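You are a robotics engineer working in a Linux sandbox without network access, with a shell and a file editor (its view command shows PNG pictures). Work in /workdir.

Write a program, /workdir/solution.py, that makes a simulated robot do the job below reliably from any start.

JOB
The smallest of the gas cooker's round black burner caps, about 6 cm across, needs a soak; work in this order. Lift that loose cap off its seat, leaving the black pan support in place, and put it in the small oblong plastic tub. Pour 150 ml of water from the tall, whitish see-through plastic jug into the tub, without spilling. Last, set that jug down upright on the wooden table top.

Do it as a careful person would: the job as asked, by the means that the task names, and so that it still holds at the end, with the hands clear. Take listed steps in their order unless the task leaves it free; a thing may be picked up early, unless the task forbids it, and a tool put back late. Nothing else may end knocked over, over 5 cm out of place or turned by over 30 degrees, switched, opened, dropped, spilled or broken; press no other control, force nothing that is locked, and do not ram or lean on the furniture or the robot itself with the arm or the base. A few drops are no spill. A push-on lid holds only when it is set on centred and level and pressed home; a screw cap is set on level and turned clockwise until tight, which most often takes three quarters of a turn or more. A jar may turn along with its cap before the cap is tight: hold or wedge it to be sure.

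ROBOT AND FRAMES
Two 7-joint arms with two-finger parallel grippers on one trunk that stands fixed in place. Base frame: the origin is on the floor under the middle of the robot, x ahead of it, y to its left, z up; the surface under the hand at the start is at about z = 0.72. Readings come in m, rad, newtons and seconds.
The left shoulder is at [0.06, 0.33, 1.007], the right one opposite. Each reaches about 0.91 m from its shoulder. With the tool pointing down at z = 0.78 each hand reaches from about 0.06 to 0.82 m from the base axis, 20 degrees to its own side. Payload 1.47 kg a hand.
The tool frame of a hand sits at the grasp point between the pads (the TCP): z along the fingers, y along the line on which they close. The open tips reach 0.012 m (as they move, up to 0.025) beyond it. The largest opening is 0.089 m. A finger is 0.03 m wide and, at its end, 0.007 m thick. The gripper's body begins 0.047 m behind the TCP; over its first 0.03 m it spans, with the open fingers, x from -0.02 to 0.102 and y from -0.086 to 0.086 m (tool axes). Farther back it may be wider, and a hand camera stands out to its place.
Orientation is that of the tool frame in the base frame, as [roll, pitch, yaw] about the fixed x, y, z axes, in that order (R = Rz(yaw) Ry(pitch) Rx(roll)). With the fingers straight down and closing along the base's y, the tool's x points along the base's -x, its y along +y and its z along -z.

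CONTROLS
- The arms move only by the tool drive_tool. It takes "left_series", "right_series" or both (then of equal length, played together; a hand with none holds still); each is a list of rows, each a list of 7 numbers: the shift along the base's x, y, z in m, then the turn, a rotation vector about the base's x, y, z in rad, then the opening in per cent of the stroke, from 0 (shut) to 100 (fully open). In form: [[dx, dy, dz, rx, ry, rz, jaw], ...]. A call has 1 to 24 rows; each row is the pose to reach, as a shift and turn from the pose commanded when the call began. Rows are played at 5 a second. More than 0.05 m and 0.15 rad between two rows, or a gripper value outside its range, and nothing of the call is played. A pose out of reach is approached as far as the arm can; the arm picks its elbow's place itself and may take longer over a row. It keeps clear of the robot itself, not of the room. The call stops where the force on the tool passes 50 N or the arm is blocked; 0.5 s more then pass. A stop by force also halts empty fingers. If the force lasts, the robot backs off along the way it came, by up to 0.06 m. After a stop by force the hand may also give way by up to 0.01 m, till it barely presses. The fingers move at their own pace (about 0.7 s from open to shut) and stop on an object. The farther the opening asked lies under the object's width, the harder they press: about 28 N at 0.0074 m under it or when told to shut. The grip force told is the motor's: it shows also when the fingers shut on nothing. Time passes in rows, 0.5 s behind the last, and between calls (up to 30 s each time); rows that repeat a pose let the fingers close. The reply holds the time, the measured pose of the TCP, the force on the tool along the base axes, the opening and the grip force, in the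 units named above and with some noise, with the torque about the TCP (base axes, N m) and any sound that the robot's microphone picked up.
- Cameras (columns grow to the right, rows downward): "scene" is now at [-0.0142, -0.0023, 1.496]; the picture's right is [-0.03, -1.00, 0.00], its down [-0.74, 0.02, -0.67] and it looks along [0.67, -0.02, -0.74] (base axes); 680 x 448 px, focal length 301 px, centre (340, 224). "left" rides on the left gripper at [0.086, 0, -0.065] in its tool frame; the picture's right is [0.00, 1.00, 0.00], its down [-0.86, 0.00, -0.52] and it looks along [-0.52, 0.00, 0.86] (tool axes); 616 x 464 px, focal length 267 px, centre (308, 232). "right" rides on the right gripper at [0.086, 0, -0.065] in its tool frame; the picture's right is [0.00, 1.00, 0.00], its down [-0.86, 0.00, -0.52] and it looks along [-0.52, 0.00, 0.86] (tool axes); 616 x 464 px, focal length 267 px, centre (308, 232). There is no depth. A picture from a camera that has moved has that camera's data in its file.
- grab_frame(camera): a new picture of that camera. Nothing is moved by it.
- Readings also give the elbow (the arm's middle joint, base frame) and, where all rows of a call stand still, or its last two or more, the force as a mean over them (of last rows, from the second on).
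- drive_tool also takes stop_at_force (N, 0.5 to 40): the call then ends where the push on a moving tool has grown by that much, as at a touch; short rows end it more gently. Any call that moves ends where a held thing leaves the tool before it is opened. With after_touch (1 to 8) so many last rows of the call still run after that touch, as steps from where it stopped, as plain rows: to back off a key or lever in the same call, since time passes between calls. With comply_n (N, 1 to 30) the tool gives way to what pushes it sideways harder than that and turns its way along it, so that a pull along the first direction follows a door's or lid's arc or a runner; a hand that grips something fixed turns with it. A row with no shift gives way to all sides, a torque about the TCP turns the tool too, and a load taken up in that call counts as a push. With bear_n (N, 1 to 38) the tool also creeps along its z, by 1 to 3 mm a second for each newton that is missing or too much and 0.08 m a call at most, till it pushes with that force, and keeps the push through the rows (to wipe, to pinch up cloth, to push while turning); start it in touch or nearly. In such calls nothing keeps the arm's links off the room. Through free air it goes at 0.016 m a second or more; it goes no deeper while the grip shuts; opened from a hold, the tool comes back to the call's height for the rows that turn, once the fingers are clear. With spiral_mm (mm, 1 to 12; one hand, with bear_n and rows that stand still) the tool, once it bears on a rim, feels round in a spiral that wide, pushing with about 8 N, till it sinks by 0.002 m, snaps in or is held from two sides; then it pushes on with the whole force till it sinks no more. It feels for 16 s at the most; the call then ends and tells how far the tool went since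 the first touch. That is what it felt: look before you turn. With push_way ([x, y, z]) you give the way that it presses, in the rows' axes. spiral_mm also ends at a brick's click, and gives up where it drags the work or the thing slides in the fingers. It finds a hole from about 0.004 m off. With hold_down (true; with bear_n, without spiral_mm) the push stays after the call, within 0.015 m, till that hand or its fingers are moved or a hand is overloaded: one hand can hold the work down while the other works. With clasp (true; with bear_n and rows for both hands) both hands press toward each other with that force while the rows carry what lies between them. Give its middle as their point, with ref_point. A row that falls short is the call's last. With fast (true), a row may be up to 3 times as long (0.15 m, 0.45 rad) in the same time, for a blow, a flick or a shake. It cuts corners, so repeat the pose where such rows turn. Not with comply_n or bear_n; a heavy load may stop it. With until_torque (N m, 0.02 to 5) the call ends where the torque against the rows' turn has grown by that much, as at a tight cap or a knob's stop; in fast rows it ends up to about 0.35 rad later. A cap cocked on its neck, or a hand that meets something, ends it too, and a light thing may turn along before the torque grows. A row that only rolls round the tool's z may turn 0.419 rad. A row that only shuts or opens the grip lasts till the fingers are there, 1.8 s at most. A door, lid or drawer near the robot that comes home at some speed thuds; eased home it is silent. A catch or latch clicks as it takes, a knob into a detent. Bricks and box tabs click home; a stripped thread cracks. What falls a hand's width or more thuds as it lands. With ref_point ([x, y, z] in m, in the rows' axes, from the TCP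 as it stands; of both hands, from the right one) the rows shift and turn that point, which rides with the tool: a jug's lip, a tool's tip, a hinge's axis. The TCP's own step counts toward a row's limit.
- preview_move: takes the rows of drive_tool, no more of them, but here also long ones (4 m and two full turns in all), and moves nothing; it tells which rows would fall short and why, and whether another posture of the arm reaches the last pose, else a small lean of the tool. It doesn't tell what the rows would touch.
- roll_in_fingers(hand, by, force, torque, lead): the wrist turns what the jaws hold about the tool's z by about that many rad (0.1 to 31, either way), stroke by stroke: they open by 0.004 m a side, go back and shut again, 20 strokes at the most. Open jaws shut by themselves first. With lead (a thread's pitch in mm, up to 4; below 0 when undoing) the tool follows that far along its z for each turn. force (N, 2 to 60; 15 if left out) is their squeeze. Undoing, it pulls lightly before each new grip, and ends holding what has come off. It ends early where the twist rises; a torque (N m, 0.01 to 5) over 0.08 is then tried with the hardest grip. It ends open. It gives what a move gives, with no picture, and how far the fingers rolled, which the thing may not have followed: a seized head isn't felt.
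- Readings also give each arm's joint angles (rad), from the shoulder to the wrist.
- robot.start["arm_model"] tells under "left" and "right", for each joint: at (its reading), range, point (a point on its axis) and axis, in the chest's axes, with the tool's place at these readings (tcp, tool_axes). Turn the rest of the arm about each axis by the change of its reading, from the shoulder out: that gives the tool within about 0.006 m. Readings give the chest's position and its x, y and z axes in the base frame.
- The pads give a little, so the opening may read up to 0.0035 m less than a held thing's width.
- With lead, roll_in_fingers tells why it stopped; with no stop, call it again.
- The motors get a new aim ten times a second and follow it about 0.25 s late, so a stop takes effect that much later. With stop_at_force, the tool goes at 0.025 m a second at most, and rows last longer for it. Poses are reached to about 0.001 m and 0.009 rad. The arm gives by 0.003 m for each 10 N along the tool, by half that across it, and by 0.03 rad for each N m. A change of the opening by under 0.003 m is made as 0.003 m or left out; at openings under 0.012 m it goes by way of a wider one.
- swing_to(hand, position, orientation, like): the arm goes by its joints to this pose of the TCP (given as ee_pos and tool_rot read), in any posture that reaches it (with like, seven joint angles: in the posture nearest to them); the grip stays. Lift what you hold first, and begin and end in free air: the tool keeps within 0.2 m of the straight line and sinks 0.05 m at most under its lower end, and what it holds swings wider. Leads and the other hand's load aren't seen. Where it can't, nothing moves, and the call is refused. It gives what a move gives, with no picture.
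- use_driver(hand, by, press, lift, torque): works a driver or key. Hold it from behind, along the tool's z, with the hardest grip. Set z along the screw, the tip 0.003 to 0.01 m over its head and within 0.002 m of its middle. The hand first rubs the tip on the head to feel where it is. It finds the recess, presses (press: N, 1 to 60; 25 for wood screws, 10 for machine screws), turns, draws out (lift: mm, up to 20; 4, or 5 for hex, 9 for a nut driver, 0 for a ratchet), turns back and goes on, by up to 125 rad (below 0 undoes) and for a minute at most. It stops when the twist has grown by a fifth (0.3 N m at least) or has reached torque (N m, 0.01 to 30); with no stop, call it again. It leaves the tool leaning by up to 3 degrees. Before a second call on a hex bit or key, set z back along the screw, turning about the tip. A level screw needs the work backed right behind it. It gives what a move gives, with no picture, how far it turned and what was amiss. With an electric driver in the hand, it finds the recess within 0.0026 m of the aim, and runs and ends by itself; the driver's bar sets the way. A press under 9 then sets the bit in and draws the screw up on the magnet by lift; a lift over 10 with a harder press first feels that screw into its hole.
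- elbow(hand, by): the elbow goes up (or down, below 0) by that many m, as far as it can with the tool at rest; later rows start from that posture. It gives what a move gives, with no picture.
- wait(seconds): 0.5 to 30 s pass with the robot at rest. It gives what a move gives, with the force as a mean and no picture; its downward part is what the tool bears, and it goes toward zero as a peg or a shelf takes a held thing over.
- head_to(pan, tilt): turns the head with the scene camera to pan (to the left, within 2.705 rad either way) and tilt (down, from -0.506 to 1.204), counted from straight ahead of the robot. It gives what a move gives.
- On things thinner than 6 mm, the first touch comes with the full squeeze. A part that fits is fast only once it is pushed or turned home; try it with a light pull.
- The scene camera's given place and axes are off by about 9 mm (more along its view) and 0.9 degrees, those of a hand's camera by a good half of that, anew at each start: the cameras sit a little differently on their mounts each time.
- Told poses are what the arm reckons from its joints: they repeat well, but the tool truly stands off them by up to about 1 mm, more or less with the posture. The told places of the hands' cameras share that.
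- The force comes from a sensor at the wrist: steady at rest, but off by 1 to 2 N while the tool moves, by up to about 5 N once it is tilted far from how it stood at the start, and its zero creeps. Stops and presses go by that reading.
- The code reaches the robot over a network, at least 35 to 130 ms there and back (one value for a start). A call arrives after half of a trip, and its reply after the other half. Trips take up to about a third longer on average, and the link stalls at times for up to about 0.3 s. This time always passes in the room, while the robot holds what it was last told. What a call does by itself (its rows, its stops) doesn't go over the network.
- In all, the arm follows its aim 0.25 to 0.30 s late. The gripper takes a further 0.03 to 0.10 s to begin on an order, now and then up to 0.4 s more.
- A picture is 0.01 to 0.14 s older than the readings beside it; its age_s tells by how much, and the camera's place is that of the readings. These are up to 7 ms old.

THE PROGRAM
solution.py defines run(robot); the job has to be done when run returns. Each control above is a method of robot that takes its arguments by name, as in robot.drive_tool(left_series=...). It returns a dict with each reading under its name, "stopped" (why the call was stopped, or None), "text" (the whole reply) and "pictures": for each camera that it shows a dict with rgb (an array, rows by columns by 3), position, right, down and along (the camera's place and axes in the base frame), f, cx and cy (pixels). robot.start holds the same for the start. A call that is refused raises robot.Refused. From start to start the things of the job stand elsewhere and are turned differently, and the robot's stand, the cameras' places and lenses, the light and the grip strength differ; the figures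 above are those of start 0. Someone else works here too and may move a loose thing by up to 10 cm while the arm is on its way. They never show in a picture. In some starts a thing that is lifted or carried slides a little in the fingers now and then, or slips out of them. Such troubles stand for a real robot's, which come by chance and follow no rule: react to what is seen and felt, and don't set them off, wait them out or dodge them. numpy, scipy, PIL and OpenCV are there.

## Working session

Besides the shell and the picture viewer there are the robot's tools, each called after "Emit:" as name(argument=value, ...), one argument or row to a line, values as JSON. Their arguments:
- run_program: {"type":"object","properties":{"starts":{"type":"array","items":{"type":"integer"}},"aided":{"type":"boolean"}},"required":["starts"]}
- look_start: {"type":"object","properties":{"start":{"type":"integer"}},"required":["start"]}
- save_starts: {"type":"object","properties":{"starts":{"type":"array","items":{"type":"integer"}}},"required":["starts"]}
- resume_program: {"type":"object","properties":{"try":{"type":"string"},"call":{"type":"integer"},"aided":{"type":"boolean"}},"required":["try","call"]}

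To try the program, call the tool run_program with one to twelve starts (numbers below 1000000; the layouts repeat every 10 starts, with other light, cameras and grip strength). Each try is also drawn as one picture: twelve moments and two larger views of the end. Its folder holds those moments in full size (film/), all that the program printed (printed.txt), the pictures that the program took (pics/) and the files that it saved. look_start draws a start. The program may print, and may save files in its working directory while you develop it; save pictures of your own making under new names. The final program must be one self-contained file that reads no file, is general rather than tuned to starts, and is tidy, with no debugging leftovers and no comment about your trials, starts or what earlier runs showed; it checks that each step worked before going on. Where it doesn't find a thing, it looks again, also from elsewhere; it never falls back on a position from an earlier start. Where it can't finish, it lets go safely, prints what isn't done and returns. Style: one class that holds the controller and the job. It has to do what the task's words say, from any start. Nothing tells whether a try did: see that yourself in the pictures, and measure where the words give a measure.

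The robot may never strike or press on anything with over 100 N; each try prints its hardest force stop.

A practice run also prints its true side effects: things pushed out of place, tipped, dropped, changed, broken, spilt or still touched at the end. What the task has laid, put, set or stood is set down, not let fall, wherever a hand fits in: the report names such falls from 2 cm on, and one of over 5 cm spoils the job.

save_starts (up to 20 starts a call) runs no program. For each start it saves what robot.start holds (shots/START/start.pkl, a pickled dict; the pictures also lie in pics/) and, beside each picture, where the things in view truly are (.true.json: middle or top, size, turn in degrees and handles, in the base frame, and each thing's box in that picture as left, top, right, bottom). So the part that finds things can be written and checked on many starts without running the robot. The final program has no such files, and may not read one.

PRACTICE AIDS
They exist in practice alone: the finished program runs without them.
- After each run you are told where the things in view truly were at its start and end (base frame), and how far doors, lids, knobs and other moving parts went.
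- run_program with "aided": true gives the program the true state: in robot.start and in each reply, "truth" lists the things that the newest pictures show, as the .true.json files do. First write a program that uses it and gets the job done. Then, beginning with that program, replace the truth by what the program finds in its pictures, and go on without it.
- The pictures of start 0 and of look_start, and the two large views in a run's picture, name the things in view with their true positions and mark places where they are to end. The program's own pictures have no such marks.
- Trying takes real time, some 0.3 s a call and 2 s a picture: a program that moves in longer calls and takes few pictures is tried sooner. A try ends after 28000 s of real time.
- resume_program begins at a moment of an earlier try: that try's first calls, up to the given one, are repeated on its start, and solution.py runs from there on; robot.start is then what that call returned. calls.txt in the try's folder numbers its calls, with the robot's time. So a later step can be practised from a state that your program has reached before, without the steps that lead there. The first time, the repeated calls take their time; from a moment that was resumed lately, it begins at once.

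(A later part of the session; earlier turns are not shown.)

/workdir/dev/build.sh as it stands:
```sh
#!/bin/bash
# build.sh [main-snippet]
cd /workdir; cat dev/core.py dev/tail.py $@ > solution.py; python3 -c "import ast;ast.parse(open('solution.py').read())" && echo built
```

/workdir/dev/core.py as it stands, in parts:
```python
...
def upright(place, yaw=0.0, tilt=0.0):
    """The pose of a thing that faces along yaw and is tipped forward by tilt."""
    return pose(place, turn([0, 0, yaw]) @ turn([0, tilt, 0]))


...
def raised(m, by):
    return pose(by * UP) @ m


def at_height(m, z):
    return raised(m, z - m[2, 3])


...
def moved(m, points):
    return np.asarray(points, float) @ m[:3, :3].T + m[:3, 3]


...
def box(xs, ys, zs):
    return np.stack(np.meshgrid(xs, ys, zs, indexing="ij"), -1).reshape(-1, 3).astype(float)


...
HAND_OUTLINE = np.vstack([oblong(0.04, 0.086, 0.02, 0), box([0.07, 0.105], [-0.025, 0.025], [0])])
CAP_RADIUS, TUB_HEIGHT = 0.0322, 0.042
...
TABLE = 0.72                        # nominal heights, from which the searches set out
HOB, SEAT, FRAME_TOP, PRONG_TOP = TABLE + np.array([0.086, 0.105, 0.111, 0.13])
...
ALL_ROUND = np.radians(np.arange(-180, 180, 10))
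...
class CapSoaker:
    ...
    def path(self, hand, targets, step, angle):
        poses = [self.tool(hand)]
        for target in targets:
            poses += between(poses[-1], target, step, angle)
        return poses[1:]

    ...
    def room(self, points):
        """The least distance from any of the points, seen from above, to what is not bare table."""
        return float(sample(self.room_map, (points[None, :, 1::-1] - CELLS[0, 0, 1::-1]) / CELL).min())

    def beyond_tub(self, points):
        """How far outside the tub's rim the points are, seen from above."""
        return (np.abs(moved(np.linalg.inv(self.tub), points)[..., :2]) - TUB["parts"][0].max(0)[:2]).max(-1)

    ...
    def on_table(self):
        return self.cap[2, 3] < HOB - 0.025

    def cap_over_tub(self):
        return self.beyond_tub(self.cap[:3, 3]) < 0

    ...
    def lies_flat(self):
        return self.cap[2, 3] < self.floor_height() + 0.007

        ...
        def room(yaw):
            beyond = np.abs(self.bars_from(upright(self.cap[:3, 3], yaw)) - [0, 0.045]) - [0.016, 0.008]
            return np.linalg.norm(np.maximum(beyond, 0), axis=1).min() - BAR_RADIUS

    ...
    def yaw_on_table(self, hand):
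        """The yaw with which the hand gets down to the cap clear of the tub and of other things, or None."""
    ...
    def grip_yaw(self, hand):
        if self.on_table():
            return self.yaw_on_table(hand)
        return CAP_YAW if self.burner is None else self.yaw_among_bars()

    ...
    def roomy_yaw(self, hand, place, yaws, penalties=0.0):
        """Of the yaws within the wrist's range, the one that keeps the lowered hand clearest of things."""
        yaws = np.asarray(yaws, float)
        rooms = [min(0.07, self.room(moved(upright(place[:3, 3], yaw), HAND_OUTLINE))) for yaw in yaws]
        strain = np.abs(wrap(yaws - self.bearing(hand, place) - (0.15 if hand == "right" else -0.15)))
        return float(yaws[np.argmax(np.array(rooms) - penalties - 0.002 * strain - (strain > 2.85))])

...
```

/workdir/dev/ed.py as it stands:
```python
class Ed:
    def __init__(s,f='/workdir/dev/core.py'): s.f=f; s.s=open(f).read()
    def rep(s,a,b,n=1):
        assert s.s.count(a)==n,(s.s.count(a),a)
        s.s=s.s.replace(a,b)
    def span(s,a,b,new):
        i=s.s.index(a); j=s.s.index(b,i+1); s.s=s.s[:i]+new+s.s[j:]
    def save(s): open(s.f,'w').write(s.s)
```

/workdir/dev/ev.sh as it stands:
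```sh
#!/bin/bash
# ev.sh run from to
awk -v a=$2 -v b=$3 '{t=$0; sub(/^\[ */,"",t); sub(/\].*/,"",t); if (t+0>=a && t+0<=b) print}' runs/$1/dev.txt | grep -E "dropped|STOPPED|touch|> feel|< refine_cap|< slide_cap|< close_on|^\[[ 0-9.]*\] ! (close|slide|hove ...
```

```bash
cd /workdir; dev/ev.sh 021_start76 73 370 | cut -c1-190 | head -90
```

```text
[  73.2] END dropped rim [-0.226  0.288 -0.1  ] tub 0.069 tilt 180
[  85.8] < find_tub True (0.4918 0.0753 0.7203 y44.7 t0.0) cap [0.525 0.226 0.725] y-32.0 t180 tub [0.494 0.083 0.741] y45.0 t0 jug [0.459 0.501 0.978] y12.0 t8
[  97.8] < refine_cap  (0.5256 0.2266 0.7167 ) cap [0.525 0.226 0.725] y-32.0 t180 tool [0.5098 0.1803 0.8295]
[  99.6] < refine_cap  (0.5249 0.2263 0.7188 ) cap [0.525 0.226 0.725] y-32.0 t180 tool [0.5252 0.2263 0.7861]
[ 100.8] > feel call 71 right (0.5243 0.2255 0.7283 y0.1 t177.1)
[ 100.8] touch 72  row 16 (right hand): th [0.1, -0.6, -5.1] [0.2, 0.2, 0.8]
[ 109.1] ! close_on_cap RuntimeError('the cap did not come up with the fingers') 
[ 121.6] < find_tub True (0.4918 0.0753 0.7203 y44.7 t0.0) cap [0.526 0.236 0.725] y-28.0 t180 tub [0.494 0.083 0.741] y45.0 t0 jug [0.459 0.501 0.978] y12.0 t8
[ 130.5] > feel call 87 left (0.5841 0.0886 0.9696 y85.2 t-90.2)
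[ 137.2] touch 91  row 3 (left hand): the  [-0.3, -1.0, -3.6] [0.3, -0.4, 0.0]
[ 159.9] < refine_cap  (0.5254 0.2359 0.7174 ) cap [0.526 0.236 0.725] y-28.0 t180 tool [ 0.3596 -0.3605  1.0301]
[ 161.6] < refine_cap  (0.5249 0.2359 0.7193 ) cap [0.526 0.236 0.725] y-28.0 t180 tool [ 0.3596 -0.3604  1.0302]
[ 162.9] > feel call 106 left (0.5249 0.2359 0.7283 y0.0 t-180.0)
[ 162.9] touch 107  row 18 (left hand): the [-0.1, -0.7, 0.3] [0.3, 0.0, 0.0]
[ 169.7] > feel call 109 left (0.5250 0.2357 0.7568 y-0.2 t-180.0)
[ 172.8] < close_on_cap  (0.5249 0.2359 0.7193 ) cap [0.526 0.236 0.777] y-28.0 t180 tool [ 0.3597 -0.3603  1.0301]
[ 178.9] END dropped rim [-0.317  0.228 -0.073] tub 0.017 tilt 90
[ 186.2] < find_tub True (0.4918 0.0753 0.7203 y44.7 t0.0) cap [0.434 0.166 0.752] y45.0 t90 tub [0.494 0.083 0.741] y45.0 t0 jug [0.67  0.075 0.937] y-5.0 t0
[ 196.1] < refine_cap  (0.4318 0.1654 0.7467 ) cap [0.434 0.166 0.752] y45.0 t90 tool [0.4355 0.1192 0.8304]
[ 199.7] < refine_cap  (0.4358 0.1649 0.7460 ) cap [0.434 0.166 0.752] y45.0 t90 tool [0.4309 0.1656 0.8312]
[ 202.5] > feel call 135 right (0.4268 0.1709 0.7613 y-120.0 t-180.0)
[ 202.5] touch 136  row 8 (right hand): the [-0.2, -1.2, -0.1] [0.4, -0.1, 0.3]
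[ 212.2] < slide_cap  (0.3858 0.2099 0.7203 ) cap [0.436 0.168 0.752] y45.0 t90 tool [0.377  0.2163 0.8319]
[ 214.7] ! refine_cap RuntimeError('the hand camera does not show the cap') 
[ 226.3] < find_tub True (0.4918 0.0753 0.7203 y44.7 t0.0) cap [0.436 0.168 0.752] y45.0 t90 tub [0.494 0.083 0.741] y45.0 t0 jug [0.67  0.075 0.937] y-5.0 t0
[ 236.3] < refine_cap  (0.4344 0.1675 0.7457 ) cap [0.436 0.168 0.752] y45.0 t90 tool [0.4348 0.1254 0.831 ]
[ 240.2] ! refine_cap RuntimeError('the hand camera does not show the cap') 
[ 249.7] < find_tub True (0.4918 0.0753 0.7203 y44.7 t0.0) cap [0.436 0.168 0.752] y45.0 t90 tub [0.494 0.083 0.741] y45.0 t0 jug [0.67  0.075 0.937] y-5.0 t0
[ 259.5] < refine_cap  (0.4357 0.1673 0.7446 ) cap [0.436 0.168 0.752] y45.0 t90 tool [0.4348 0.125  0.8297]
[ 263.3] < refine_cap  (0.4378 0.1672 0.7452 ) cap [0.436 0.168 0.752] y45.0 t90 tool [0.4354 0.1676 0.8307]
[ 266.8] > feel call 175 right (0.4168 0.1852 0.7605 y-120.0 t-180.0)
[ 273.0] < slide_cap  (0.4378 0.1672 0.7452 ) cap [0.436 0.168 0.752] y45.0 t90 tool [0.4174 0.1849 0.8322]
[ 274.1] < refine_cap  (0.4375 0.1675 0.7455 ) cap [0.436 0.168 0.752] y45.0 t90 tool [0.4376 0.168  0.8311]
[ 276.9] > feel call 181 right (0.4315 0.1735 0.7608 y-120.0 t-180.0)
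[ 276.9] touch 182  row 8 (right hand): the [0.1, -0.8, 0.3] [0.4, 0.0, 0.5]
[ 282.8] < slide_cap  (0.4555 0.1915 0.7203 ) cap [0.442 0.175 0.752] y45.0 t90 tool [0.4496 0.1975 0.8287]
[ 285.0] ! refine_cap RuntimeError('the hand camera does not show the cap') 
[ 296.1] < find_tub True (0.4918 0.0753 0.7203 y44.7 t0.0) cap [0.442 0.175 0.752] y45.0 t90 tub [0.494 0.083 0.741] y45.0 t0 jug [0.67  0.075 0.937] y-5.0 t0
[ 306.2] < refine_cap  (0.4409 0.1738 0.7464 ) cap [0.442 0.175 0.752] y45.0 t90 tool [0.4403 0.1301 0.8297]
[ 309.9] < refine_cap  (0.4460 0.1741 0.7508 ) cap [0.442 0.175 0.752] y45.0 t90 tool [0.4412 0.174  0.8312]
[ 312.7] > feel call 205 right (0.4370 0.1801 0.7660 y-120.0 t-180.0)
[ 312.7] touch 206  row 8 (right hand): the [-0.1, -0.6, 0.0] [0.1, -0.2, 0.7]
[ 322.6] < slide_cap  (0.3960 0.2191 0.7203 ) cap [0.443 0.175 0.752] y45.0 t90 tool [0.3873 0.2247 0.8309]
[ 324.9] < refine_cap  (0.4493 0.1715 0.7473 ) cap [0.443 0.175 0.752] y45.0 t90 tool [0.3952 0.219  0.7861]
[ 329.1] < refine_cap  (0.4466 0.1706 0.7485 ) cap [0.443 0.175 0.752] y45.0 t90 tool [0.4495 0.1712 0.8315]
[ 334.4] > feel call 217 right (0.4256 0.1886 0.7638 y-130.0 t-180.0)
[ 340.9] < slide_cap  (0.4466 0.1706 0.7485 ) cap [0.443 0.175 0.752] y45.0 t90 tool [0.4258 0.1887 0.8316]
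[ 342.0] < refine_cap  (0.4444 0.1749 0.7463 ) cap [0.443 0.175 0.752] y45.0 t90 tool [0.447  0.1701 0.8313]
[ 345.0] > feel call 223 right (0.4384 0.1809 0.7615 y-120.0 t-180.0)
[ 345.0] touch 224  row 8 (right hand): the [-0.3, -0.9, -0.1] [0.2, 0.1, 1.0]
[ 350.9] < slide_cap  (0.4661 0.1956 0.7203 ) cap [0.452 0.184 0.752] y-137.0 t90 tool [0.4599 0.2011 0.8282]
[ 353.1] < refine_cap  (0.4583 0.1804 0.7493 ) cap [0.452 0.184 0.752] y-137.0 t90 tool [0.466  0.1956 0.7858]
[ 355.9] < refine_cap  (0.4698 0.1741 0.7169 ) cap [0.47  0.175 0.725] y125.0 t180 tool [0.4577 0.18   0.8314]
[ 358.5] < refine_cap  (0.4694 0.1747 0.7184 ) cap [0.47  0.175 0.725] y125.0 t180 tool [0.4698 0.1745 0.7866]
[ 359.7] > feel call 236 right (0.4694 0.1747 0.7283 y0.0 t-180.0)
[ 359.7] touch 237  row 3 (right hand): the [-0.4, -0.9, -0.4] [0.3, -0.3, 0.9]
[ 362.3] ! close_on_cap RuntimeError('the fingers met something beside the cap') 
```

```bash
cd /workdir; grep -n "self.tub\[2, 3\]" dev/core.py; cat > /tmp/e.py <<'E'
import sys; sys.path.insert(0,'/workdir/dev')
from ed import Ed
e=Ed()
e.s=e.s.replace('self.tub[2, 3]','TABLE')
e.rep('''np.array([0.01, 0.01, 0.0005, 1e-4, 1e-4, 0.15]), reach=10)
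        return tub if share > 0.5 else None''','''np.array([0.01, 0.01, 0.0005, 1e-4, 1e-4, 0.15]), reach=10)
        return at_height(tub, TABLE) if share > 0.5 else None''')
e.rep('''        return TABLE if self.on_table() else HOB
''','''        return TABLE + TUB_FLOOR * self.cap_over_tub() if self.on_table() else HOB
''')
e.rep('''CAP_RADIUS, TUB_HEIGHT = 0.0322, 0.042''','''CAP_RADIUS, TUB_HEIGHT, TUB_FLOOR = 0.0322, 0.042, 0.003''')
e.rep('''[raised(self.tub, 0.003)]''','''[raised(self.tub, TUB_FLOOR)]''')
e.span('''    def yaw_on_table(''','''    def grip_yaw(''','''    def yaw_on_table(self, hand):
        """The yaw with which the hand gets down to the cap clear of the tub and of other things, or None."""
        place, side = self.cap[:3, 3], -1 if self.cap_over_tub() else 1

        def cramp(yaw):
            fingers = moved(upright(place, yaw), box([-0.016, 0, 0.016], [-0.056, -0.04, 0.04, 0.056], [0]))
            return max(0.02 - (side * (self.beyond_tub(fingers) + 0.004)).min(), 0)

        best = self.roomy_yaw(hand, self.cap, ALL_ROUND, [5 * cramp(yaw) for yaw in ALL_ROUND])
        free = self.beyond_tub(place) > CAP_RADIUS + 0.004 and self.room(moved(upright(place, best), HAND_OUTLINE)) > 0
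        return best if (free or self.cap_over_tub()) and cramp(best) < 0.006 and self.lies_flat() else None

''')
e.save()
E
python3 /tmp/e.py; grep -n "TABLE" dev/core.py | cut -c1-150
```

```text
644:        guesses = [pose(WORKTOP + z * UP) for z in (FRAME_TOP, self.tub[2, 3])]
656:            return self.sight(CAP, [at_height(self.jug, z) for z in (SEAT, self.tub[2, 3])], (0.25, 0.25))[1]
663:        return pose([*CELLS[cell][:2], self.tub[2, 3]] if patch[cell] > 0.2 else self.burner[:3, 3])
709:        return np.array([*CELLS[cell][:2], self.tub[2, 3]])
786:        return self.tub[2, 3] if self.on_table() else HOB
886:        around = self.tub[2, 3] + (0.075 if self.grip_yaw(hand) is None else 0.03) if self.on_table() else PRONG_TOP
942:        self.move(hand, at_height(grasp, 0.025 + (self.tub[2, 3] + 0.035 if self.on_table() else PRONG_TOP)))
968:        return 0.031 + (self.tub[2, 3] + TUB_HEIGHT if over_table else PRONG_TOP)
1134:            high = at_height(here, max(here[2, 3], self.tub[2, 3] + TUB_HEIGHT + 0.23))
1281:        if share < 0.4 or jug[2, 2] < 0.99 or abs(jug[2, 3] - self.tub[2, 3]) > 0.015:
339:TABLE = 0.72                        # nominal heights, from which the searches set out
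340:HOB, SEAT, FRAME_TOP, PRONG_TOP = TABLE + np.array([0.086, 0.105, 0.111, 0.13])
345:CELLS = box(np.arange(0.1, 0.8, CELL), np.arange(-0.6, 0.9, CELL), [TABLE]).reshape(140, 300, 3)
618:        return self.sight(TUB, [upright(WORKTOP + TABLE * UP, k * np.pi / 12) for k in range(12)], (0.33, 0.55))
625:        return at_height(tub, TABLE) if share > 0.5 else None
644:        guesses = [pose(WORKTOP + z * UP) for z in (FRAME_TOP, TABLE)]
656:            return self.sight(CAP, [at_height(self.jug, z) for z in (SEAT, TABLE)], (0.25, 0.25))[1]
663:        return pose([*CELLS[cell][:2], TABLE] if patch[cell] > 0.2 else self.burner[:3, 3])
673:        in_front = (np.abs(CELLS - [0.38, 0.15, TABLE]) < [0.12, 0.3, 1]).all(-1)
709:        return np.array([*CELLS[cell][:2], TABLE])
786:        return TABLE + TUB_FLOOR * self.cap_over_tub() if self.on_table() else HOB
888:        around = TABLE + (0.075 if self.grip_yaw(hand) is None else 0.03) if self.on_table() else PRONG_TOP
944:        self.move(hand, at_height(grasp, 0.025 + (TABLE + 0.035 if self.on_table() else PRONG_TOP)))
970:        return 0.031 + (TABLE + TUB_HEIGHT if over_table else PRONG_TOP)
1136:            high = at_height(here, max(here[2, 3], TABLE + TUB_HEIGHT + 0.23))
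1283:        if share < 0.4 or jug[2, 2] < 0.99 or abs(jug[2, 3] - TABLE) > 0.015:
```

```bash
cd /workdir; cat > /tmp/e.py <<'E'
import sys; sys.path.insert(0,'/workdir/dev')
from ed import Ed
e=Ed()
e.rep('''np.array([0.01, 0.01, 0.0005, 1e-4, 1e-4, 0.15]), reach=10)
        return at_height(tub, TABLE) if share > 0.5 else None''','''np.array([0.01, 0.01, 1e-4, 1e-4, 1e-4, 0.15]), reach=10)
        return tub if share > 0.5 else None''')
e.rep('''TABLE = 0.72                        # nominal heights, from which the searches set out
''','''TABLE = 0.72                        # nominal heights; wherever it matters, the hands go by touch
''')
e.save()
E
python3 /tmp/e.py; dev/build.sh
```

```text
built
```

Emit:
run_program(
  starts=[72,107,106,73,74,78,79,80,81,85],
  aided=true,
)

```text
start 72: the program ran to its end; ended at 205 s after 156 calls; force stops 0; side effects: none; picture: runs/022_start72/film.png
truly, at the start (base frame, m): small burner cap middle [0.701, -0.012, 0.83], turned 180.0 degrees; clear plastic tub middle [0.447, 0.44, 0.741], turned -34.0 degrees; plastic jug middle [0.62, 0.127, 0.937], turned -4.0 degrees; oven mitt middle [0.656, -0.577, 0.954]; front left ring knob middle [0.567, 0.295, 0.767], turned to 0.0 degrees (shut 0.0, open 160.0); bowl of boiled managu middle [0.655, 0.55, 0.76], turned 180.0 degrees; back left ring knob middle [0.567, 0.185, 0.767], turned to 0.0 degrees (shut 0.0, open 160.0); large burner cap middle [0.708, 0.251, 0.83], turned -180.0 degrees
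truly, at the end (base frame, m): clear plastic tub middle [0.447, 0.44, 0.741], turned -34.0 degrees; plastic jug middle [0.425, 0.127, 0.826], turned -20.0 degrees; oven mitt middle [0.656, -0.577, 0.954]; front left ring knob middle [0.567, 0.295, 0.767], turned to 0.0 degrees (shut 0.0, open 160.0); bowl of boiled managu middle [0.655, 0.55, 0.76], turned 180.0 degrees; milk jug middle [0.565, 0.735, 0.77], turned -80.0 degrees; right table drawer middle [0.434, 0.58, 0.616], slid to -0.0 (shut 0.0, open 0.32); back left ring knob middle [0.567, 0.185, 0.767], turned to 0.0 degrees (shut 0.0, open 160.0); front right ring knob middle [0.567, -0.06, 0.767], turned to 0.0 degrees (shut 0.0, open 160.0)
truly, parts that move: front left ring knob turns from 0 (shut) to 160 (open) degrees: 0 at the start, 0 to 0 on the way, 0 at the end; back left ring knob turns from 0 (shut) to 160 (open) degrees: 0 at the start, 0 to 0 on the way, 0 at the end; front right ring knob turns from 0 (shut) to 160 (open) degrees: 0 at the start, 0 to 0 on the way, 0 at the end; right table drawer slides from 0 (shut) to 320 (open) mm: -0 at the start, -0 to -0 on the way, -0 at the end; back right ring knob turns from 0 (shut) to 160 (open) degrees: 0 at the start, 0 to 0 on the way, 0 at the end
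[ 130.4] < take_jug  END volume 330.6065239551478 opening 0.0157
[ 197.2] END set-down weight 322.1 volume 178.7
Done: the cap soaks in 151 ml and the jug stands on the table.
[ 204.5] END real 621 s cpu 8 mem 167

start 107: the program ran to its end; ended at 154 s after 118 calls; force stops 0; side effects: none; picture: runs/022_start107/film.png
truly, at the start (base frame, m): small burner cap middle [0.701, -0.112, 0.83], turned 180.0 degrees; clear plastic tub middle [0.477, 0.024, 0.741], turned -122.0 degrees; plastic jug middle [0.62, 0.027, 0.937], turned -4.0 degrees; front left ring knob middle [0.567, 0.195, 0.767], turned to 0.0 degrees (shut 0.0, open 160.0); back left ring knob middle [0.567, 0.085, 0.767], turned to 0.0 degrees (shut 0.0, open 160.0); large burner cap middle [0.708, 0.151, 0.83], turned 180.0 degrees; front right ring knob middle [0.567, -0.16, 0.767], turned to 0.0 degrees (shut 0.0, open 160.0); back right ring knob middle [0.567, -0.05, 0.767], turned to 0.0 degrees (shut 0.0, open 160.0)
truly, at the end (base frame, m): clear plastic tub middle [0.477, 0.024, 0.741], turned -122.0 degrees; plastic jug middle [0.378, 0.208, 0.826], turned -19.0 degrees; milk jug middle [0.565, 0.635, 0.77], turned -80.0 degrees; front right ring knob middle [0.567, -0.16, 0.767], turned to 0.0 degrees (shut 0.0, open 160.0); bowl of boiled managu middle [0.655, 0.45, 0.76], turned 180.0 degrees; right table drawer middle [0.434, 0.48, 0.616], slid to -0.0 (shut 0.0, open 0.32); oven mitt middle [0.655, -0.677, 0.954]; front left ring knob middle [0.567, 0.195, 0.767], turned to 0.0 degrees (shut 0.0, open 160.0); salt dish middle [0.685, 0.63, 0.743], turned 180.0 degrees
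truly, parts that move: front left ring knob turns from 0 (shut) to 160 (open) degrees: 0 at the start, 0 to 0 on the way, 0 at the end; back left ring knob turns from 0 (shut) to 160 (open) degrees: 0 at the start, 0 to 0 on the way, 0 at the end; front right ring knob turns from 0 (shut) to 160 (open) degrees: 0 at the start, 0 to 0 on the way, 0 at the end; back right ring knob turns from 0 (shut) to 160 (open) degrees: 0 at the start, 0 to 0 on the way, 0 at the end; right table drawer slides from 0 (shut) to 320 (open) mm: -0 at the start, -0 to -0 on the way, -0 at the end
[  59.1] < take_jug  END volume 357.11009174311926 opening 0.0156
[  89.1] < take_jug  END volume 357.11009174311926 opening 0.0156
[ 146.6] END set-down weight 379.7 volume 206.5
Done: the cap soaks in 151 ml and the jug stands on the table.
[ 153.7] END real 618 s cpu 7 mem 168

start 106: the program ran to its end; ended at 208 s after 204 calls; force stops 0; side effects: none; picture: runs/022_start106/film.png
truly, at the start (base frame, m): small burner cap middle [0.751, -0.062, 0.83], turned 180.0 degrees; clear plastic tub middle [0.494, 0.083, 0.741], turned 45.0 degrees; plastic jug middle [0.67, 0.077, 0.937], turned -4.0 degrees; oven mitt middle [0.706, -0.627, 0.954]; back left ring knob middle [0.617, 0.135, 0.767], turned to 0.0 degrees (shut 0.0, open 160.0)
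truly, at the end (base frame, m): clear plastic tub middle [0.494, 0.083, 0.741], turned 45.0 degrees; plastic jug middle [0.326, 0.205, 0.826], turned -42.0 degrees; milk jug middle [0.615, 0.685, 0.77], turned -80.0 degrees; bowl of boiled managu middle [0.705, 0.5, 0.76], turned 180.0 degrees; right table drawer middle [0.484, 0.53, 0.616], slid to -0.0 (shut 0.0, open 0.32); front left ring knob middle [0.617, 0.245, 0.767], turned to 0.0 degrees (shut 0.0, open 160.0); oven mitt middle [0.706, -0.627, 0.954]; front right ring knob middle [0.617, -0.11, 0.767], turned to 0.0 degrees (shut 0.0, open 160.0)
truly, parts that move: back left ring knob turns from 0 (shut) to 160 (open) degrees: 0 at the start, 0 to 0 on the way, 0 at the end; right table drawer slides from 0 (shut) to 320 (open) mm: -0 at the start, -0 to -0 on the way, -0 at the end; front left ring knob turns from 0 (shut) to 160 (open) degrees: 0 at the start, 0 to 0 on the way, 0 at the end; front right ring knob turns from 0 (shut) to 160 (open) degrees: 0 at the start, 0 to 0 on the way, 0 at the end; back right ring knob turns from 0 (shut) to 160 (open) degrees: 0 at the start, 0 to 0 on the way, 0 at the end
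Trouble in looking over the table: the hand cameras do not see the tub
Trouble in looking over the table: the hand cameras do not see the tub
Trouble in looking over the table: the hand cameras do not see the tub
Trouble in looking over the table: the hand cameras do not see the tub
Trouble in looking over the table: the hand cameras do not see the tub
Trouble in looking over the table: the hand cameras do not see the tub
Trouble in looking over the table: the hand cameras do not see the tub
Trouble in looking over the table: the hand cameras do not see the tub
Trouble in looking over the table: the hand cameras do not see the tub
Trouble in looking over the table: the hand cameras do not see the tub
[  66.8] STOPPED 93 drive_tool stopped in row 10 (right hand): the held thing left the tool; the commanded pose is now the measured one [2.1, 0.7, 1.8
Trouble in putting the cap in the tub: the right arm was stopped: stopped in row 10 (right hand): the held thing left the tool; the commanded pose is now the measured one
[ 144.3] < take_jug  END volume 314.2966360856269 opening 0.0155
[ 200.7] END set-down weight 358.3 volume 166.4
Done: the cap soaks in 147 ml and the jug stands on the table.
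[ 207.8] END real 657 s cpu 29 mem 198

start 73: the program ran to its end; ended at 216 s after 161 calls; force stops 0; side effects: none; picture: runs/022_start73/film.png
truly, at the start (base frame, m): small burner cap middle [0.701, -0.062, 0.83], turned 180.0 degrees; clear plastic tub middle [0.366, 0.089, 0.741], turned -56.0 degrees; plastic jug middle [0.62, 0.077, 0.937], turned -4.0 degrees; oven mitt middle [0.655, -0.627, 0.954]; purple basin middle [0.724, -0.803, 0.993], turned 180.0 degrees
truly, at the end (base frame, m): clear plastic tub middle [0.366, 0.089, 0.741], turned -56.0 degrees; plastic jug middle [0.447, 0.261, 0.826], turned 1.0 degrees; milk jug middle [0.565, 0.685, 0.77], turned -80.0 degrees; bowl of boiled managu middle [0.655, 0.5, 0.76], turned 180.0 degrees; oven mitt middle [0.655, -0.627, 0.954]; front left ring knob middle [0.567, 0.245, 0.767], turned to 0.0 degrees (shut 0.0, open 160.0); front right ring knob middle [0.567, -0.11, 0.767], turned to 0.0 degrees (shut 0.0, open 160.0); right table drawer middle [0.434, 0.53, 0.616], slid to -0.0 (shut 0.0, open 0.32)
truly, parts that move: front left ring knob turns from 0 (shut) to 160 (open) degrees: 0 at the start, 0 to 0 on the way, 0 at the end; right table drawer slides from 0 (shut) to 320 (open) mm: -0 at the start, -0 to -0 on the way, -0 at the end; front right ring knob turns from 0 (shut) to 160 (open) degrees: 0 at the start, 0 to 0 on the way, 0 at the end; back right ring knob turns from 0 (shut) to 160 (open) degrees: 0 at the start, 0 to 0 on the way, 0 at the end; back left ring knob turns from 0 (shut) to 160 (open) degrees: 0 at the start, 0 to 0 on the way, 0 at the end
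[  39.2] STOPPED 35 drive_tool stopped in row 8 (right hand): the held thing left the tool; the commanded pose is now the measured one [0.2, 0.5, 0.0]
Trouble in putting the cap in the tub: the right wrist was stopped: stopped in row 8 (right hand): the held thing left the tool; the commanded pose is now the measured one
[  73.4] STOPPED 58 drive_tool stopped in row 2 (right hand): the held thing left the tool; the commanded pose is now the measured one [0.3, 0.2, 0.1]
Trouble in putting the cap in the tub: the right wrist was stopped: stopped in row 2 (right hand): the held thing left the tool; the commanded pose is now the measured one
[ 145.1] < take_jug  END volume 353.032619775739 opening 0.0155
[ 208.8] END set-down weight 347.1 volume 184.5
Done: the cap soaks in 149 ml and the jug stands on the table.
[ 215.8] END real 677 s cpu 9 mem 167

start 74: the program ran to its end; ended at 166 s after 149 calls; force stops 0; side effects: none; picture: runs/022_start74/film.png
truly, at the start (base frame, m): small burner cap middle [0.701, -0.062, 0.83], turned 180.0 degrees; clear plastic tub middle [0.468, 0.169, 0.741], turned 161.0 degrees; plastic jug middle [0.62, 0.077, 0.937], turned -4.0 degrees; oven mitt middle [0.656, -0.627, 0.954]; front left ring knob middle [0.567, 0.245, 0.767], turned to 0.0 degrees (shut 0.0, open 160.0); large burner cap middle [0.708, 0.201, 0.83], turned -180.0 degrees; back left ring knob middle [0.567, 0.135, 0.767], turned to 0.0 degrees (shut 0.0, open 160.0); purple basin middle [0.724, -0.803, 0.993], turned -180.0 degrees; bowl of boiled managu middle [0.655, 0.5, 0.76], turned 180.0 degrees
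truly, at the end (base frame, m): clear plastic tub middle [0.468, 0.169, 0.741], turned 161.0 degrees; plastic jug middle [0.364, 0.004, 0.826], turned -30.0 degrees; milk jug middle [0.565, 0.685, 0.77], turned -80.0 degrees; bowl of boiled managu middle [0.655, 0.5, 0.76], turned 180.0 degrees; oven mitt middle [0.656, -0.627, 0.954]; front left ring knob middle [0.567, 0.245, 0.767], turned to 0.0 degrees (shut 0.0, open 160.0); front right ring knob middle [0.567, -0.11, 0.767], turned to 0.0 degrees (shut 0.0, open 160.0); right table drawer middle [0.434, 0.53, 0.616], slid to -0.0 (shut 0.0, open 0.32)
truly, parts that move: front left ring knob turns from 0 (shut) to 160 (open) degrees: 0 at the start, 0 to 0 on the way, 0 at the end; back left ring knob turns from 0 (shut) to 160 (open) degrees: 0 at the start, 0 to 0 on the way, 0 at the end; front right ring knob turns from 0 (shut) to 160 (open) degrees: 0 at the start, 0 to 0 on the way, 0 at the end; right table drawer slides from 0 (shut) to 320 (open) mm: -0 at the start, -0 to -0 on the way, -0 at the end; back right ring knob turns from 0 (shut) to 160 (open) degrees: 0 at the start, 0 to 0 on the way, 0 at the end
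[  58.6] < take_jug  END volume 380.55555555555554 opening 0.0156
[  94.6] < take_jug  END volume 380.55555555555554 opening 0.0156
[ 157.8] END set-down weight 403.2 volume 224.3
Done: the cap soaks in 156 ml and the jug stands on the table.
[ 165.9] END real 615 s cpu 9 mem 167

start 78: the program ran to its end; ended at 158 s after 116 calls; force stops 0; side effects: none; picture: runs/022_start78/film.png
truly, at the start (base frame, m): small burner cap middle [0.701, -0.062, 0.83], turned 180.0 degrees; clear plastic tub middle [0.378, -0.048, 0.741], turned 116.0 degrees; plastic jug middle [0.62, 0.077, 0.937], turned -4.0 degrees; back left ring knob middle [0.567, 0.135, 0.767], turned to 0.0 degrees (shut 0.0, open 160.0); back right ring knob middle [0.567, 0.0, 0.767], turned to 0.0 degrees (shut 0.0, open 160.0); front left ring knob middle [0.567, 0.245, 0.767], turned to 0.0 degrees (shut 0.0, open 160.0); front right ring knob middle [0.567, -0.11, 0.767], turned to 0.0 degrees (shut 0.0, open 160.0); large burner cap middle [0.708, 0.201, 0.83], turned -180.0 degrees
truly, at the end (base frame, m): clear plastic tub middle [0.378, -0.048, 0.741], turned 116.0 degrees; plastic jug middle [0.429, 0.142, 0.826], turned -19.0 degrees; milk jug middle [0.565, 0.685, 0.77], turned -80.0 degrees; bowl of boiled managu middle [0.655, 0.5, 0.76], turned 180.0 degrees; oven mitt middle [0.656, -0.627, 0.954]; front left ring knob middle [0.567, 0.245, 0.767], turned to 0.0 degrees (shut 0.0, open 160.0); front right ring knob middle [0.567, -0.11, 0.767], turned to 0.0 degrees (shut 0.0, open 160.0); right table drawer middle [0.434, 0.53, 0.616], slid to -0.0 (shut 0.0, open 0.32)
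truly, parts that move: back left ring knob turns from 0 (shut) to 160 (open) degrees: 0 at the start, 0 to 0 on the way, 0 at the end; back right ring knob turns from 0 (shut) to 160 (open) degrees: 0 at the start, 0 to 0 on the way, 0 at the end; front left ring knob turns from 0 (shut) to 160 (open) degrees: 0 at the start, 0 to 0 on the way, 0 at the end; front right ring knob turns from 0 (shut) to 160 (open) degrees: 0 at the start, 0 to 0 on the way, 0 at the end; right table drawer slides from 0 (shut) to 320 (open) mm: -0 at the start, -0 to -0 on the way, -0 at the end
[  88.6] < take_jug  END volume 391.76860346585113 opening 0.0156
[ 150.2] END set-down weight 390.9 volume 247.5
Done: the cap soaks in 147 ml and the jug stands on the table.
[ 157.7] END real 664 s cpu 7 mem 168

start 79: the program ran to its end; ended at 63 s after 96 calls; force stops 0; side effects: none; picture: runs/022_start79/film.png
truly, at the start (base frame, m): small burner cap middle [0.701, -0.112, 0.83], turned 180.0 degrees; clear plastic tub middle [0.493, 0.039, 0.741], turned 177.0 degrees; plastic jug middle [0.62, 0.027, 0.937], turned -4.0 degrees; oven mitt middle [0.655, -0.677, 0.954]; front left ring knob middle [0.567, 0.195, 0.767], turned to 0.0 degrees (shut 0.0, open 160.0); back left ring knob middle [0.567, 0.085, 0.767], turned to 0.0 degrees (shut 0.0, open 160.0); large burner cap middle [0.708, 0.151, 0.83], turned 180.0 degrees; back right ring knob middle [0.567, -0.05, 0.767], turned to 0.0 degrees (shut 0.0, open 160.0)
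truly, at the end (base frame, m): small burner cap middle [0.701, -0.112, 0.83], turned 180.0 degrees; clear plastic tub middle [0.493, 0.039, 0.741], turned 177.0 degrees; plastic jug middle [0.62, 0.027, 0.937], turned -4.0 degrees; milk jug middle [0.565, 0.635, 0.77], turned -80.0 degrees; front right ring knob middle [0.567, -0.16, 0.767], turned to 0.0 degrees (shut 0.0, open 160.0); bowl of boiled managu middle [0.655, 0.45, 0.76], turned 180.0 degrees; right table drawer middle [0.434, 0.48, 0.616], slid to -0.0 (shut 0.0, open 0.32); oven mitt middle [0.655, -0.677, 0.954]; front left ring knob middle [0.567, 0.195, 0.767], turned to 0.0 degrees (shut 0.0, open 160.0); salt dish middle [0.685, 0.63, 0.743], turned 180.0 degrees
truly, parts that move: front left ring knob turns from 0 (shut) to 160 (open) degrees: 0 at the start, 0 to 0 on the way, 0 at the end; back left ring knob turns from 0 (shut) to 160 (open) degrees: 0 at the start, 0 to 0 on the way, 0 at the end; back right ring knob turns from 0 (shut) to 160 (open) degrees: 0 at the start, 0 to 0 on the way, 0 at the end; right table drawer slides from 0 (shut) to 320 (open) mm: -0 at the start, -0 to -0 on the way, -0 at the end; front right ring knob turns from 0 (shut) to 160 (open) degrees: 0 at the start, 0 to 0 on the way, 0 at the end
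Trouble in looking over the table: the hand cameras do not see the tub
Trouble in looking over the table: the hand cameras do not see the tub
Trouble in looking over the table: the hand cameras do not see the tub
Trouble in looking over the table: the hand cameras do not see the tub
Trouble in looking over the table: the hand cameras do not see the tub
Trouble in looking over the table: the hand cameras do not see the tub
Trouble in looking over the table: the hand cameras do not see the tub
Trouble in looking over the table: the hand cameras do not see the tub
Trouble in looking over the table: the hand cameras do not see the tub
Trouble in looking over the table: the hand cameras do not see the tub
Trouble in looking over the table: the hand cameras do not see the tub
Trouble in looking over the table: the hand cameras do not see the tub
Trouble in looking over the table: the hand cameras do not see the tub
Trouble in looking over the table: the hand cameras do not see the tub
Trouble in looking over the table: the hand cameras do not see the tub
Not done: looking over the table; putting the cap in the tub; pouring 150 ml into the tub; standing the jug on the table.
[  61.5] END real 153 s cpu 28 mem 207

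start 80: the program ran to its end; ended at 164 s after 125 calls; force stops 0; side effects: none; picture: runs/022_start80/film.png
truly, at the start (base frame, m): small burner cap middle [0.701, -0.112, 0.83], turned 180.0 degrees; clear plastic tub middle [0.382, 0.004, 0.741], turned 163.0 degrees; plastic jug middle [0.62, 0.027, 0.937], turned -4.0 degrees; back left ring knob middle [0.567, 0.085, 0.767], turned to 0.0 degrees (shut 0.0, open 160.0); front left ring knob middle [0.567, 0.195, 0.767], turned to 0.0 degrees (shut 0.0, open 160.0); front right ring knob middle [0.567, -0.16, 0.767], turned to 0.0 degrees (shut 0.0, open 160.0); back right ring knob middle [0.567, -0.05, 0.767], turned to 0.0 degrees (shut 0.0, open 160.0); large burner cap middle [0.708, 0.151, 0.83], turned 180.0 degrees
truly, at the end (base frame, m): clear plastic tub middle [0.382, 0.004, 0.741], turned 163.0 degrees; plastic jug middle [0.447, 0.185, 0.826], turned -9.0 degrees; milk jug middle [0.565, 0.635, 0.77], turned -80.0 degrees; front right ring knob middle [0.567, -0.16, 0.767], turned to 0.0 degrees (shut 0.0, open 160.0); bowl of boiled managu middle [0.655, 0.45, 0.76], turned 180.0 degrees; right table drawer middle [0.434, 0.48, 0.616], slid to -0.0 (shut 0.0, open 0.32); oven mitt middle [0.655, -0.677, 0.954]; front left ring knob middle [0.567, 0.195, 0.767], turned to 0.0 degrees (shut 0.0, open 160.0); salt dish middle [0.685, 0.63, 0.743], turned 180.0 degrees
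truly, parts that move: back left ring knob turns from 0 (shut) to 160 (open) degrees: 0 at the start, 0 to 0 on the way, 0 at the end; front left ring knob turns from 0 (shut) to 160 (open) degrees: 0 at the start, 0 to 0 on the way, 0 at the end; front right ring knob turns from 0 (shut) to 160 (open) degrees: 0 at the start, 0 to 0 on the way, 0 at the end; back right ring knob turns from 0 (shut) to 160 (open) degrees: 0 at the start, 0 to 0 on the way, 0 at the end; right table drawer slides from 0 (shut) to 320 (open) mm: -0 at the start, -0 to -0 on the way, -0 at the end
[  87.5] < take_jug  END volume 373.4199796126401 opening 0.0160
[ 157.0] END set-down weight 416.9 volume 245.7
Done: the cap soaks in 149 ml and the jug stands on the table.
[ 164.1] END real 584 s cpu 7 mem 167

start 81: the program ran to its end; ended at 155 s after 115 calls; force stops 0; side effects: none; picture: runs/022_start81/film.png
truly, at the start (base frame, m): small burner cap middle [0.701, -0.062, 0.83], turned 180.0 degrees; clear plastic tub middle [0.285, 0.04, 0.741], turned -142.0 degrees; plastic jug middle [0.62, 0.077, 0.937], turned -4.0 degrees; back left ring knob middle [0.567, 0.135, 0.767], turned to 0.0 degrees (shut 0.0, open 160.0); front left ring knob middle [0.567, 0.245, 0.767], turned to 0.0 degrees (shut 0.0, open 160.0)
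truly, at the end (base frame, m): clear plastic tub middle [0.285, 0.04, 0.741], turned -142.0 degrees; plastic jug middle [0.444, 0.137, 0.826], turned -19.0 degrees; milk jug middle [0.565, 0.685, 0.77], turned -80.0 degrees; bowl of boiled managu middle [0.655, 0.5, 0.76], turned 180.0 degrees; oven mitt middle [0.655, -0.627, 0.954]; front left ring knob middle [0.567, 0.245, 0.767], turned to 0.0 degrees (shut 0.0, open 160.0); front right ring knob middle [0.567, -0.11, 0.767], turned to 0.0 degrees (shut 0.0, open 160.0); right table drawer middle [0.434, 0.53, 0.616], slid to -0.0 (shut 0.0, open 0.32)
truly, parts that move: back left ring knob turns from 0 (shut) to 160 (open) degrees: 0 at the start, 0 to 0 on the way, 0 at the end; front left ring knob turns from 0 (shut) to 160 (open) degrees: 0 at the start, 0 to 0 on the way, 0 at the end; right table drawer slides from 0 (shut) to 320 (open) mm: -0 at the start, -0 to -0 on the way, -0 at the end; front right ring knob turns from 0 (shut) to 160 (open) degrees: 0 at the start, 0 to 0 on the way, 0 at the end; back right ring knob turns from 0 (shut) to 160 (open) degrees: 0 at the start, 0 to 0 on the way, 0 at the end
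[  85.0] < take_jug  END volume 366.2844036697247 opening 0.0155
[ 147.2] END set-down weight 410.8 volume 234.6
Done: the cap soaks in 151 ml and the jug stands on the table.
[ 154.8] END real 619 s cpu 7 mem 167

start 85: the program ran to its end; ended at 164 s after 127 calls; force stops 0; side effects: none; picture: runs/022_start85/film.png
truly, at the start (base frame, m): small burner cap middle [0.701, -0.062, 0.83], turned 180.0 degrees; clear plastic tub middle [0.273, -0.133, 0.741], turned -26.0 degrees; plastic jug middle [0.62, 0.077, 0.937], turned -4.0 degrees; front right ring knob middle [0.567, -0.11, 0.767], turned to 0.0 degrees (shut 0.0, open 160.0); back left ring knob middle [0.567, 0.135, 0.767], turned to 0.0 degrees (shut 0.0, open 160.0); back right ring knob middle [0.567, 0.0, 0.767], turned to 0.0 degrees (shut 0.0, open 160.0); front left ring knob middle [0.567, 0.245, 0.767], turned to 0.0 degrees (shut 0.0, open 160.0); large burner cap middle [0.708, 0.201, 0.83], turned 180.0 degrees
truly, at the end (base frame, m): clear plastic tub middle [0.274, -0.133, 0.741], turned -26.0 degrees; plastic jug middle [0.423, 0.126, 0.826], turned -20.0 degrees; milk jug middle [0.565, 0.685, 0.77], turned -80.0 degrees; bowl of boiled managu middle [0.655, 0.5, 0.76], turned 180.0 degrees; oven mitt middle [0.655, -0.627, 0.954]; front left ring knob middle [0.567, 0.245, 0.767], turned to 0.0 degrees (shut 0.0, open 160.0); front right ring knob middle [0.567, -0.11, 0.767], turned to 0.0 degrees (shut 0.0, open 160.0); right table drawer middle [0.434, 0.53, 0.616], slid to -0.0 (shut 0.0, open 0.32)
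truly, parts that move: front right ring knob turns from 0 (shut) to 160 (open) degrees: 0 at the start, 0 to 0 on the way, 0 at the end; back left ring knob turns from 0 (shut) to 160 (open) degrees: 0 at the start, 0 to 0 on the way, 0 at the end; back right ring knob turns from 0 (shut) to 160 (open) degrees: 0 at the start, 0 to 0 on the way, 0 at the end; front left ring knob turns from 0 (shut) to 160 (open) degrees: 0 at the start, 0 to 0 on the way, 0 at the end; right table drawer slides from 0 (shut) to 320 (open) mm: -0 at the start, -0 to -0 on the way, -0 at the end
[  81.3] < take_jug  END volume 338.7614678899083 opening 0.0155
[ 156.2] END set-down weight 379.2 volume 211.2
Done: the cap soaks in 150 ml and the jug stands on the table.
[ 163.9] END real 671 s cpu 7 mem 167
```

```bash
cd /workdir; for s in 79 106; do grep -E "sight|search tub|fit tub|mount" runs/022_start$s/dev.txt | head -9 | cut -c1-160; echo; done; echo; for s in 72 107 73 74 78 80 81 85; do echo $s; grep -E "fit tub|search tub" runs/022_start$s/dev.txt | head -5 | cut -c1-160; done; python3 dev/show.py dev/m.png 2 1 22s79:11,12 22s106:11,12
```

```text
[   7.2]    mount left [-0.3  0.1  3.7] [ 4.6 -4.3 -4.7] share 0.76
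[  13.8]    mount right [ 1.5 -4.1  2.4] [ 4.7  7.  11. ] share 0.88
[  13.8]    sight tub 10_scene (0.4985 0.0435 0.7200 y176.1 t-0.0)
[  13.8]    search tub (0.4885 0.0401 0.7200 y176.1 t-0.0) score 1.00
[  13.8]    search tub (0.4985 0.0468 0.7200 y176.1 t-0.0) score 0.88
[  13.8]    fit tub ['11_left', '12_right'] (0.4943 0.0413 0.7200 y-179.6 t-0.0) share 0.37
[  13.8]    fit tub ['11_left', '12_right'] (0.4977 0.0442 0.7200 y177.1 t0.0) share 0.41
[  13.8]    fit tub ['11_left', '12_right'] (0.4977 0.0441 0.7200 y177.1 t0.0) share 0.41
[  16.4]    mount left [-0.3  0.1  3.7] [ 4.1 -4.4 -4.8] share 0.76

[   6.8]    mount left [-3.2 -2.1 10.1] [ 3.4  3.8 -4.8] share 0.79
[  13.2]    mount right [ 3.4 -1.8  1.7] [ 9.5  0.1 -1.6] share 0.82
[  13.2]    sight tub 10_scene (0.4959 0.0849 0.7200 y44.9 t-0.0)
[  13.2]    search tub (0.4959 0.0749 0.7200 y44.9 t-0.0) score 1.00
[  13.2]    search tub (0.4892 0.0882 0.7200 y44.9 t-0.0) score 0.76
[  13.2]    fit tub ['11_left', '12_right'] (0.4928 0.0749 0.7200 y44.7 t0.0) share 0.46
[  13.2]    fit tub ['11_left', '12_right'] (0.4950 0.0795 0.7200 y40.5 t-0.0) share 0.41
[  13.2]    fit tub ['11_left', '12_right'] (0.4951 0.0793 0.7200 y40.5 t-0.0) share 0.43
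[  15.6]    mount left [-3.2 -2.1 10.1] [ 3.3  4.  -4.7] share 0.79


72
[  16.9]    search tub (0.4485 0.4342 0.7200 y145.7 t-0.0) score 0.35
[  16.9]    search tub (0.4485 0.4342 0.7200 y145.7 t-0.0) score 0.46
[  16.9]    fit tub ['11_left', '12_right'] (0.4489 0.4369 0.7200 y145.7 t0.0) share 0.84
[  16.9]    fit tub ['11_left', '12_right'] (0.4489 0.4369 0.7200 y145.7 t0.0) share 0.84
[  16.9]    fit tub ['11_left', '12_right'] (0.4642 0.4597 0.7200 y145.7 t0.0) share 0.45
107
[  16.4]    search tub (0.4808 0.0180 0.7200 y57.6 t-0.0) score 1.00
[  16.4]    search tub (0.4774 0.0213 0.7200 y57.6 t-0.0) score 0.75
[  16.4]    fit tub ['11_left', '12_right'] (0.4785 0.0200 0.7200 y57.9 t-0.0) share 0.76
[  16.4]    fit tub ['11_left', '12_right'] (0.4785 0.0200 0.7200 y57.9 t-0.0) share 0.76
[  16.4]    fit tub ['11_left', '12_right'] (0.4785 0.0200 0.7200 y57.9 t-0.0) share 0.77
73
[  13.4]    search tub (0.3672 0.0833 0.7200 y123.6 t-0.0) score 1.00
[  13.4]    search tub (0.3639 0.0767 0.7200 y123.6 t-0.0) score 0.88
[  13.4]    fit tub ['11_left', '12_right'] (0.3666 0.0846 0.7200 y123.5 t0.0) share 0.55
[  13.4]    fit tub ['11_left', '12_right'] (0.3665 0.0846 0.7200 y123.5 t0.0) share 0.55
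[  13.4]    fit tub ['11_left', '12_right'] (0.3665 0.0846 0.7200 y123.5 t0.0) share 0.55
74
[  15.8]    search tub (0.4712 0.1697 0.7200 y-19.1 t-0.0) score 1.00
[  15.8]    search tub (0.4645 0.1597 0.7200 y-19.1 t-0.0) score 0.91
[  15.8]    fit tub ['11_left', '12_right'] (0.4681 0.1689 0.7200 y-18.5 t-0.0) share 0.79
[  15.8]    fit tub ['11_left', '12_right'] (0.4681 0.1688 0.7200 y-18.4 t-0.0) share 0.80
[  15.8]    fit tub ['11_left', '12_right'] (0.4681 0.1688 0.7200 y-18.4 t-0.0) share 0.79
78
[  17.0]    search tub (0.3793 -0.0524 0.7200 y116.4 t-0.0) score 1.00
[  17.0]    search tub (0.3793 -0.0524 0.7200 y116.4 t-0.0) score 0.95
[  17.0]    fit tub ['11_left', '12_right'] (0.3788 -0.0507 0.7200 y115.9 t-0.0) share 0.87
[  17.0]    fit tub ['11_left', '12_right'] (0.3788 -0.0507 0.7200 y115.9 t-0.0) share 0.87
[  17.0]    fit tub ['11_left', '12_right'] (0.3789 -0.0507 0.7200 y115.9 t-0.0) share 0.86
80
[  17.0]    search tub (0.3872 0.0042 0.7200 y-16.6 t-0.0) score 1.00
[  17.0]    search tub (0.3806 0.0008 0.7200 y-16.6 t-0.0) score 0.98
[  17.0]    fit tub ['11_left', '12_right'] (0.3829 0.0006 0.7200 y-17.6 t-0.0) share 0.96
[  17.0]    fit tub ['11_left', '12_right'] (0.3829 0.0005 0.7200 y-17.6 t-0.0) share 0.95
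[  17.0]    fit tub ['11_left', '12_right'] (0.3829 0.0006 0.7200 y-17.6 t-0.0) share 0.97
81
[  17.1]    search tub (0.2816 0.0380 0.7200 y37.8 t-0.0) score 1.00
[  17.1]    search tub (0.2850 0.0314 0.7200 y37.8 t-0.0) score 0.95
[  17.1]    fit tub ['11_left', '12_right'] (0.2834 0.0329 0.7200 y37.9 t0.0) share 0.89
[  17.1]    fit tub ['11_left', '12_right'] (0.2835 0.0328 0.7200 y37.9 t0.0) share 0.88
[  17.1]    fit tub ['11_left', '12_right'] (0.2833 0.0330 0.7200 y38.0 t0.0) share 0.89
85
[  16.6]    search tub (0.2778 -0.1303 0.7200 y154.0 t-0.0) score 1.00
[  16.6]    search tub (0.2711 -0.1369 0.7200 y154.0 t-0.0) score 1.00
[  16.6]    fit tub ['11_left', '12_right'] (0.2723 -0.1357 0.7200 y154.1 t-0.0) share 0.81
[  16.6]    fit tub ['11_left', '12_right'] (0.2723 -0.1358 0.7200 y154.1 t-0.0) share 0.79
[  16.6]    fit tub ['11_left', '12_right'] (0.2723 -0.1357 0.7200 y154.1 t-0.0) share 0.80
```

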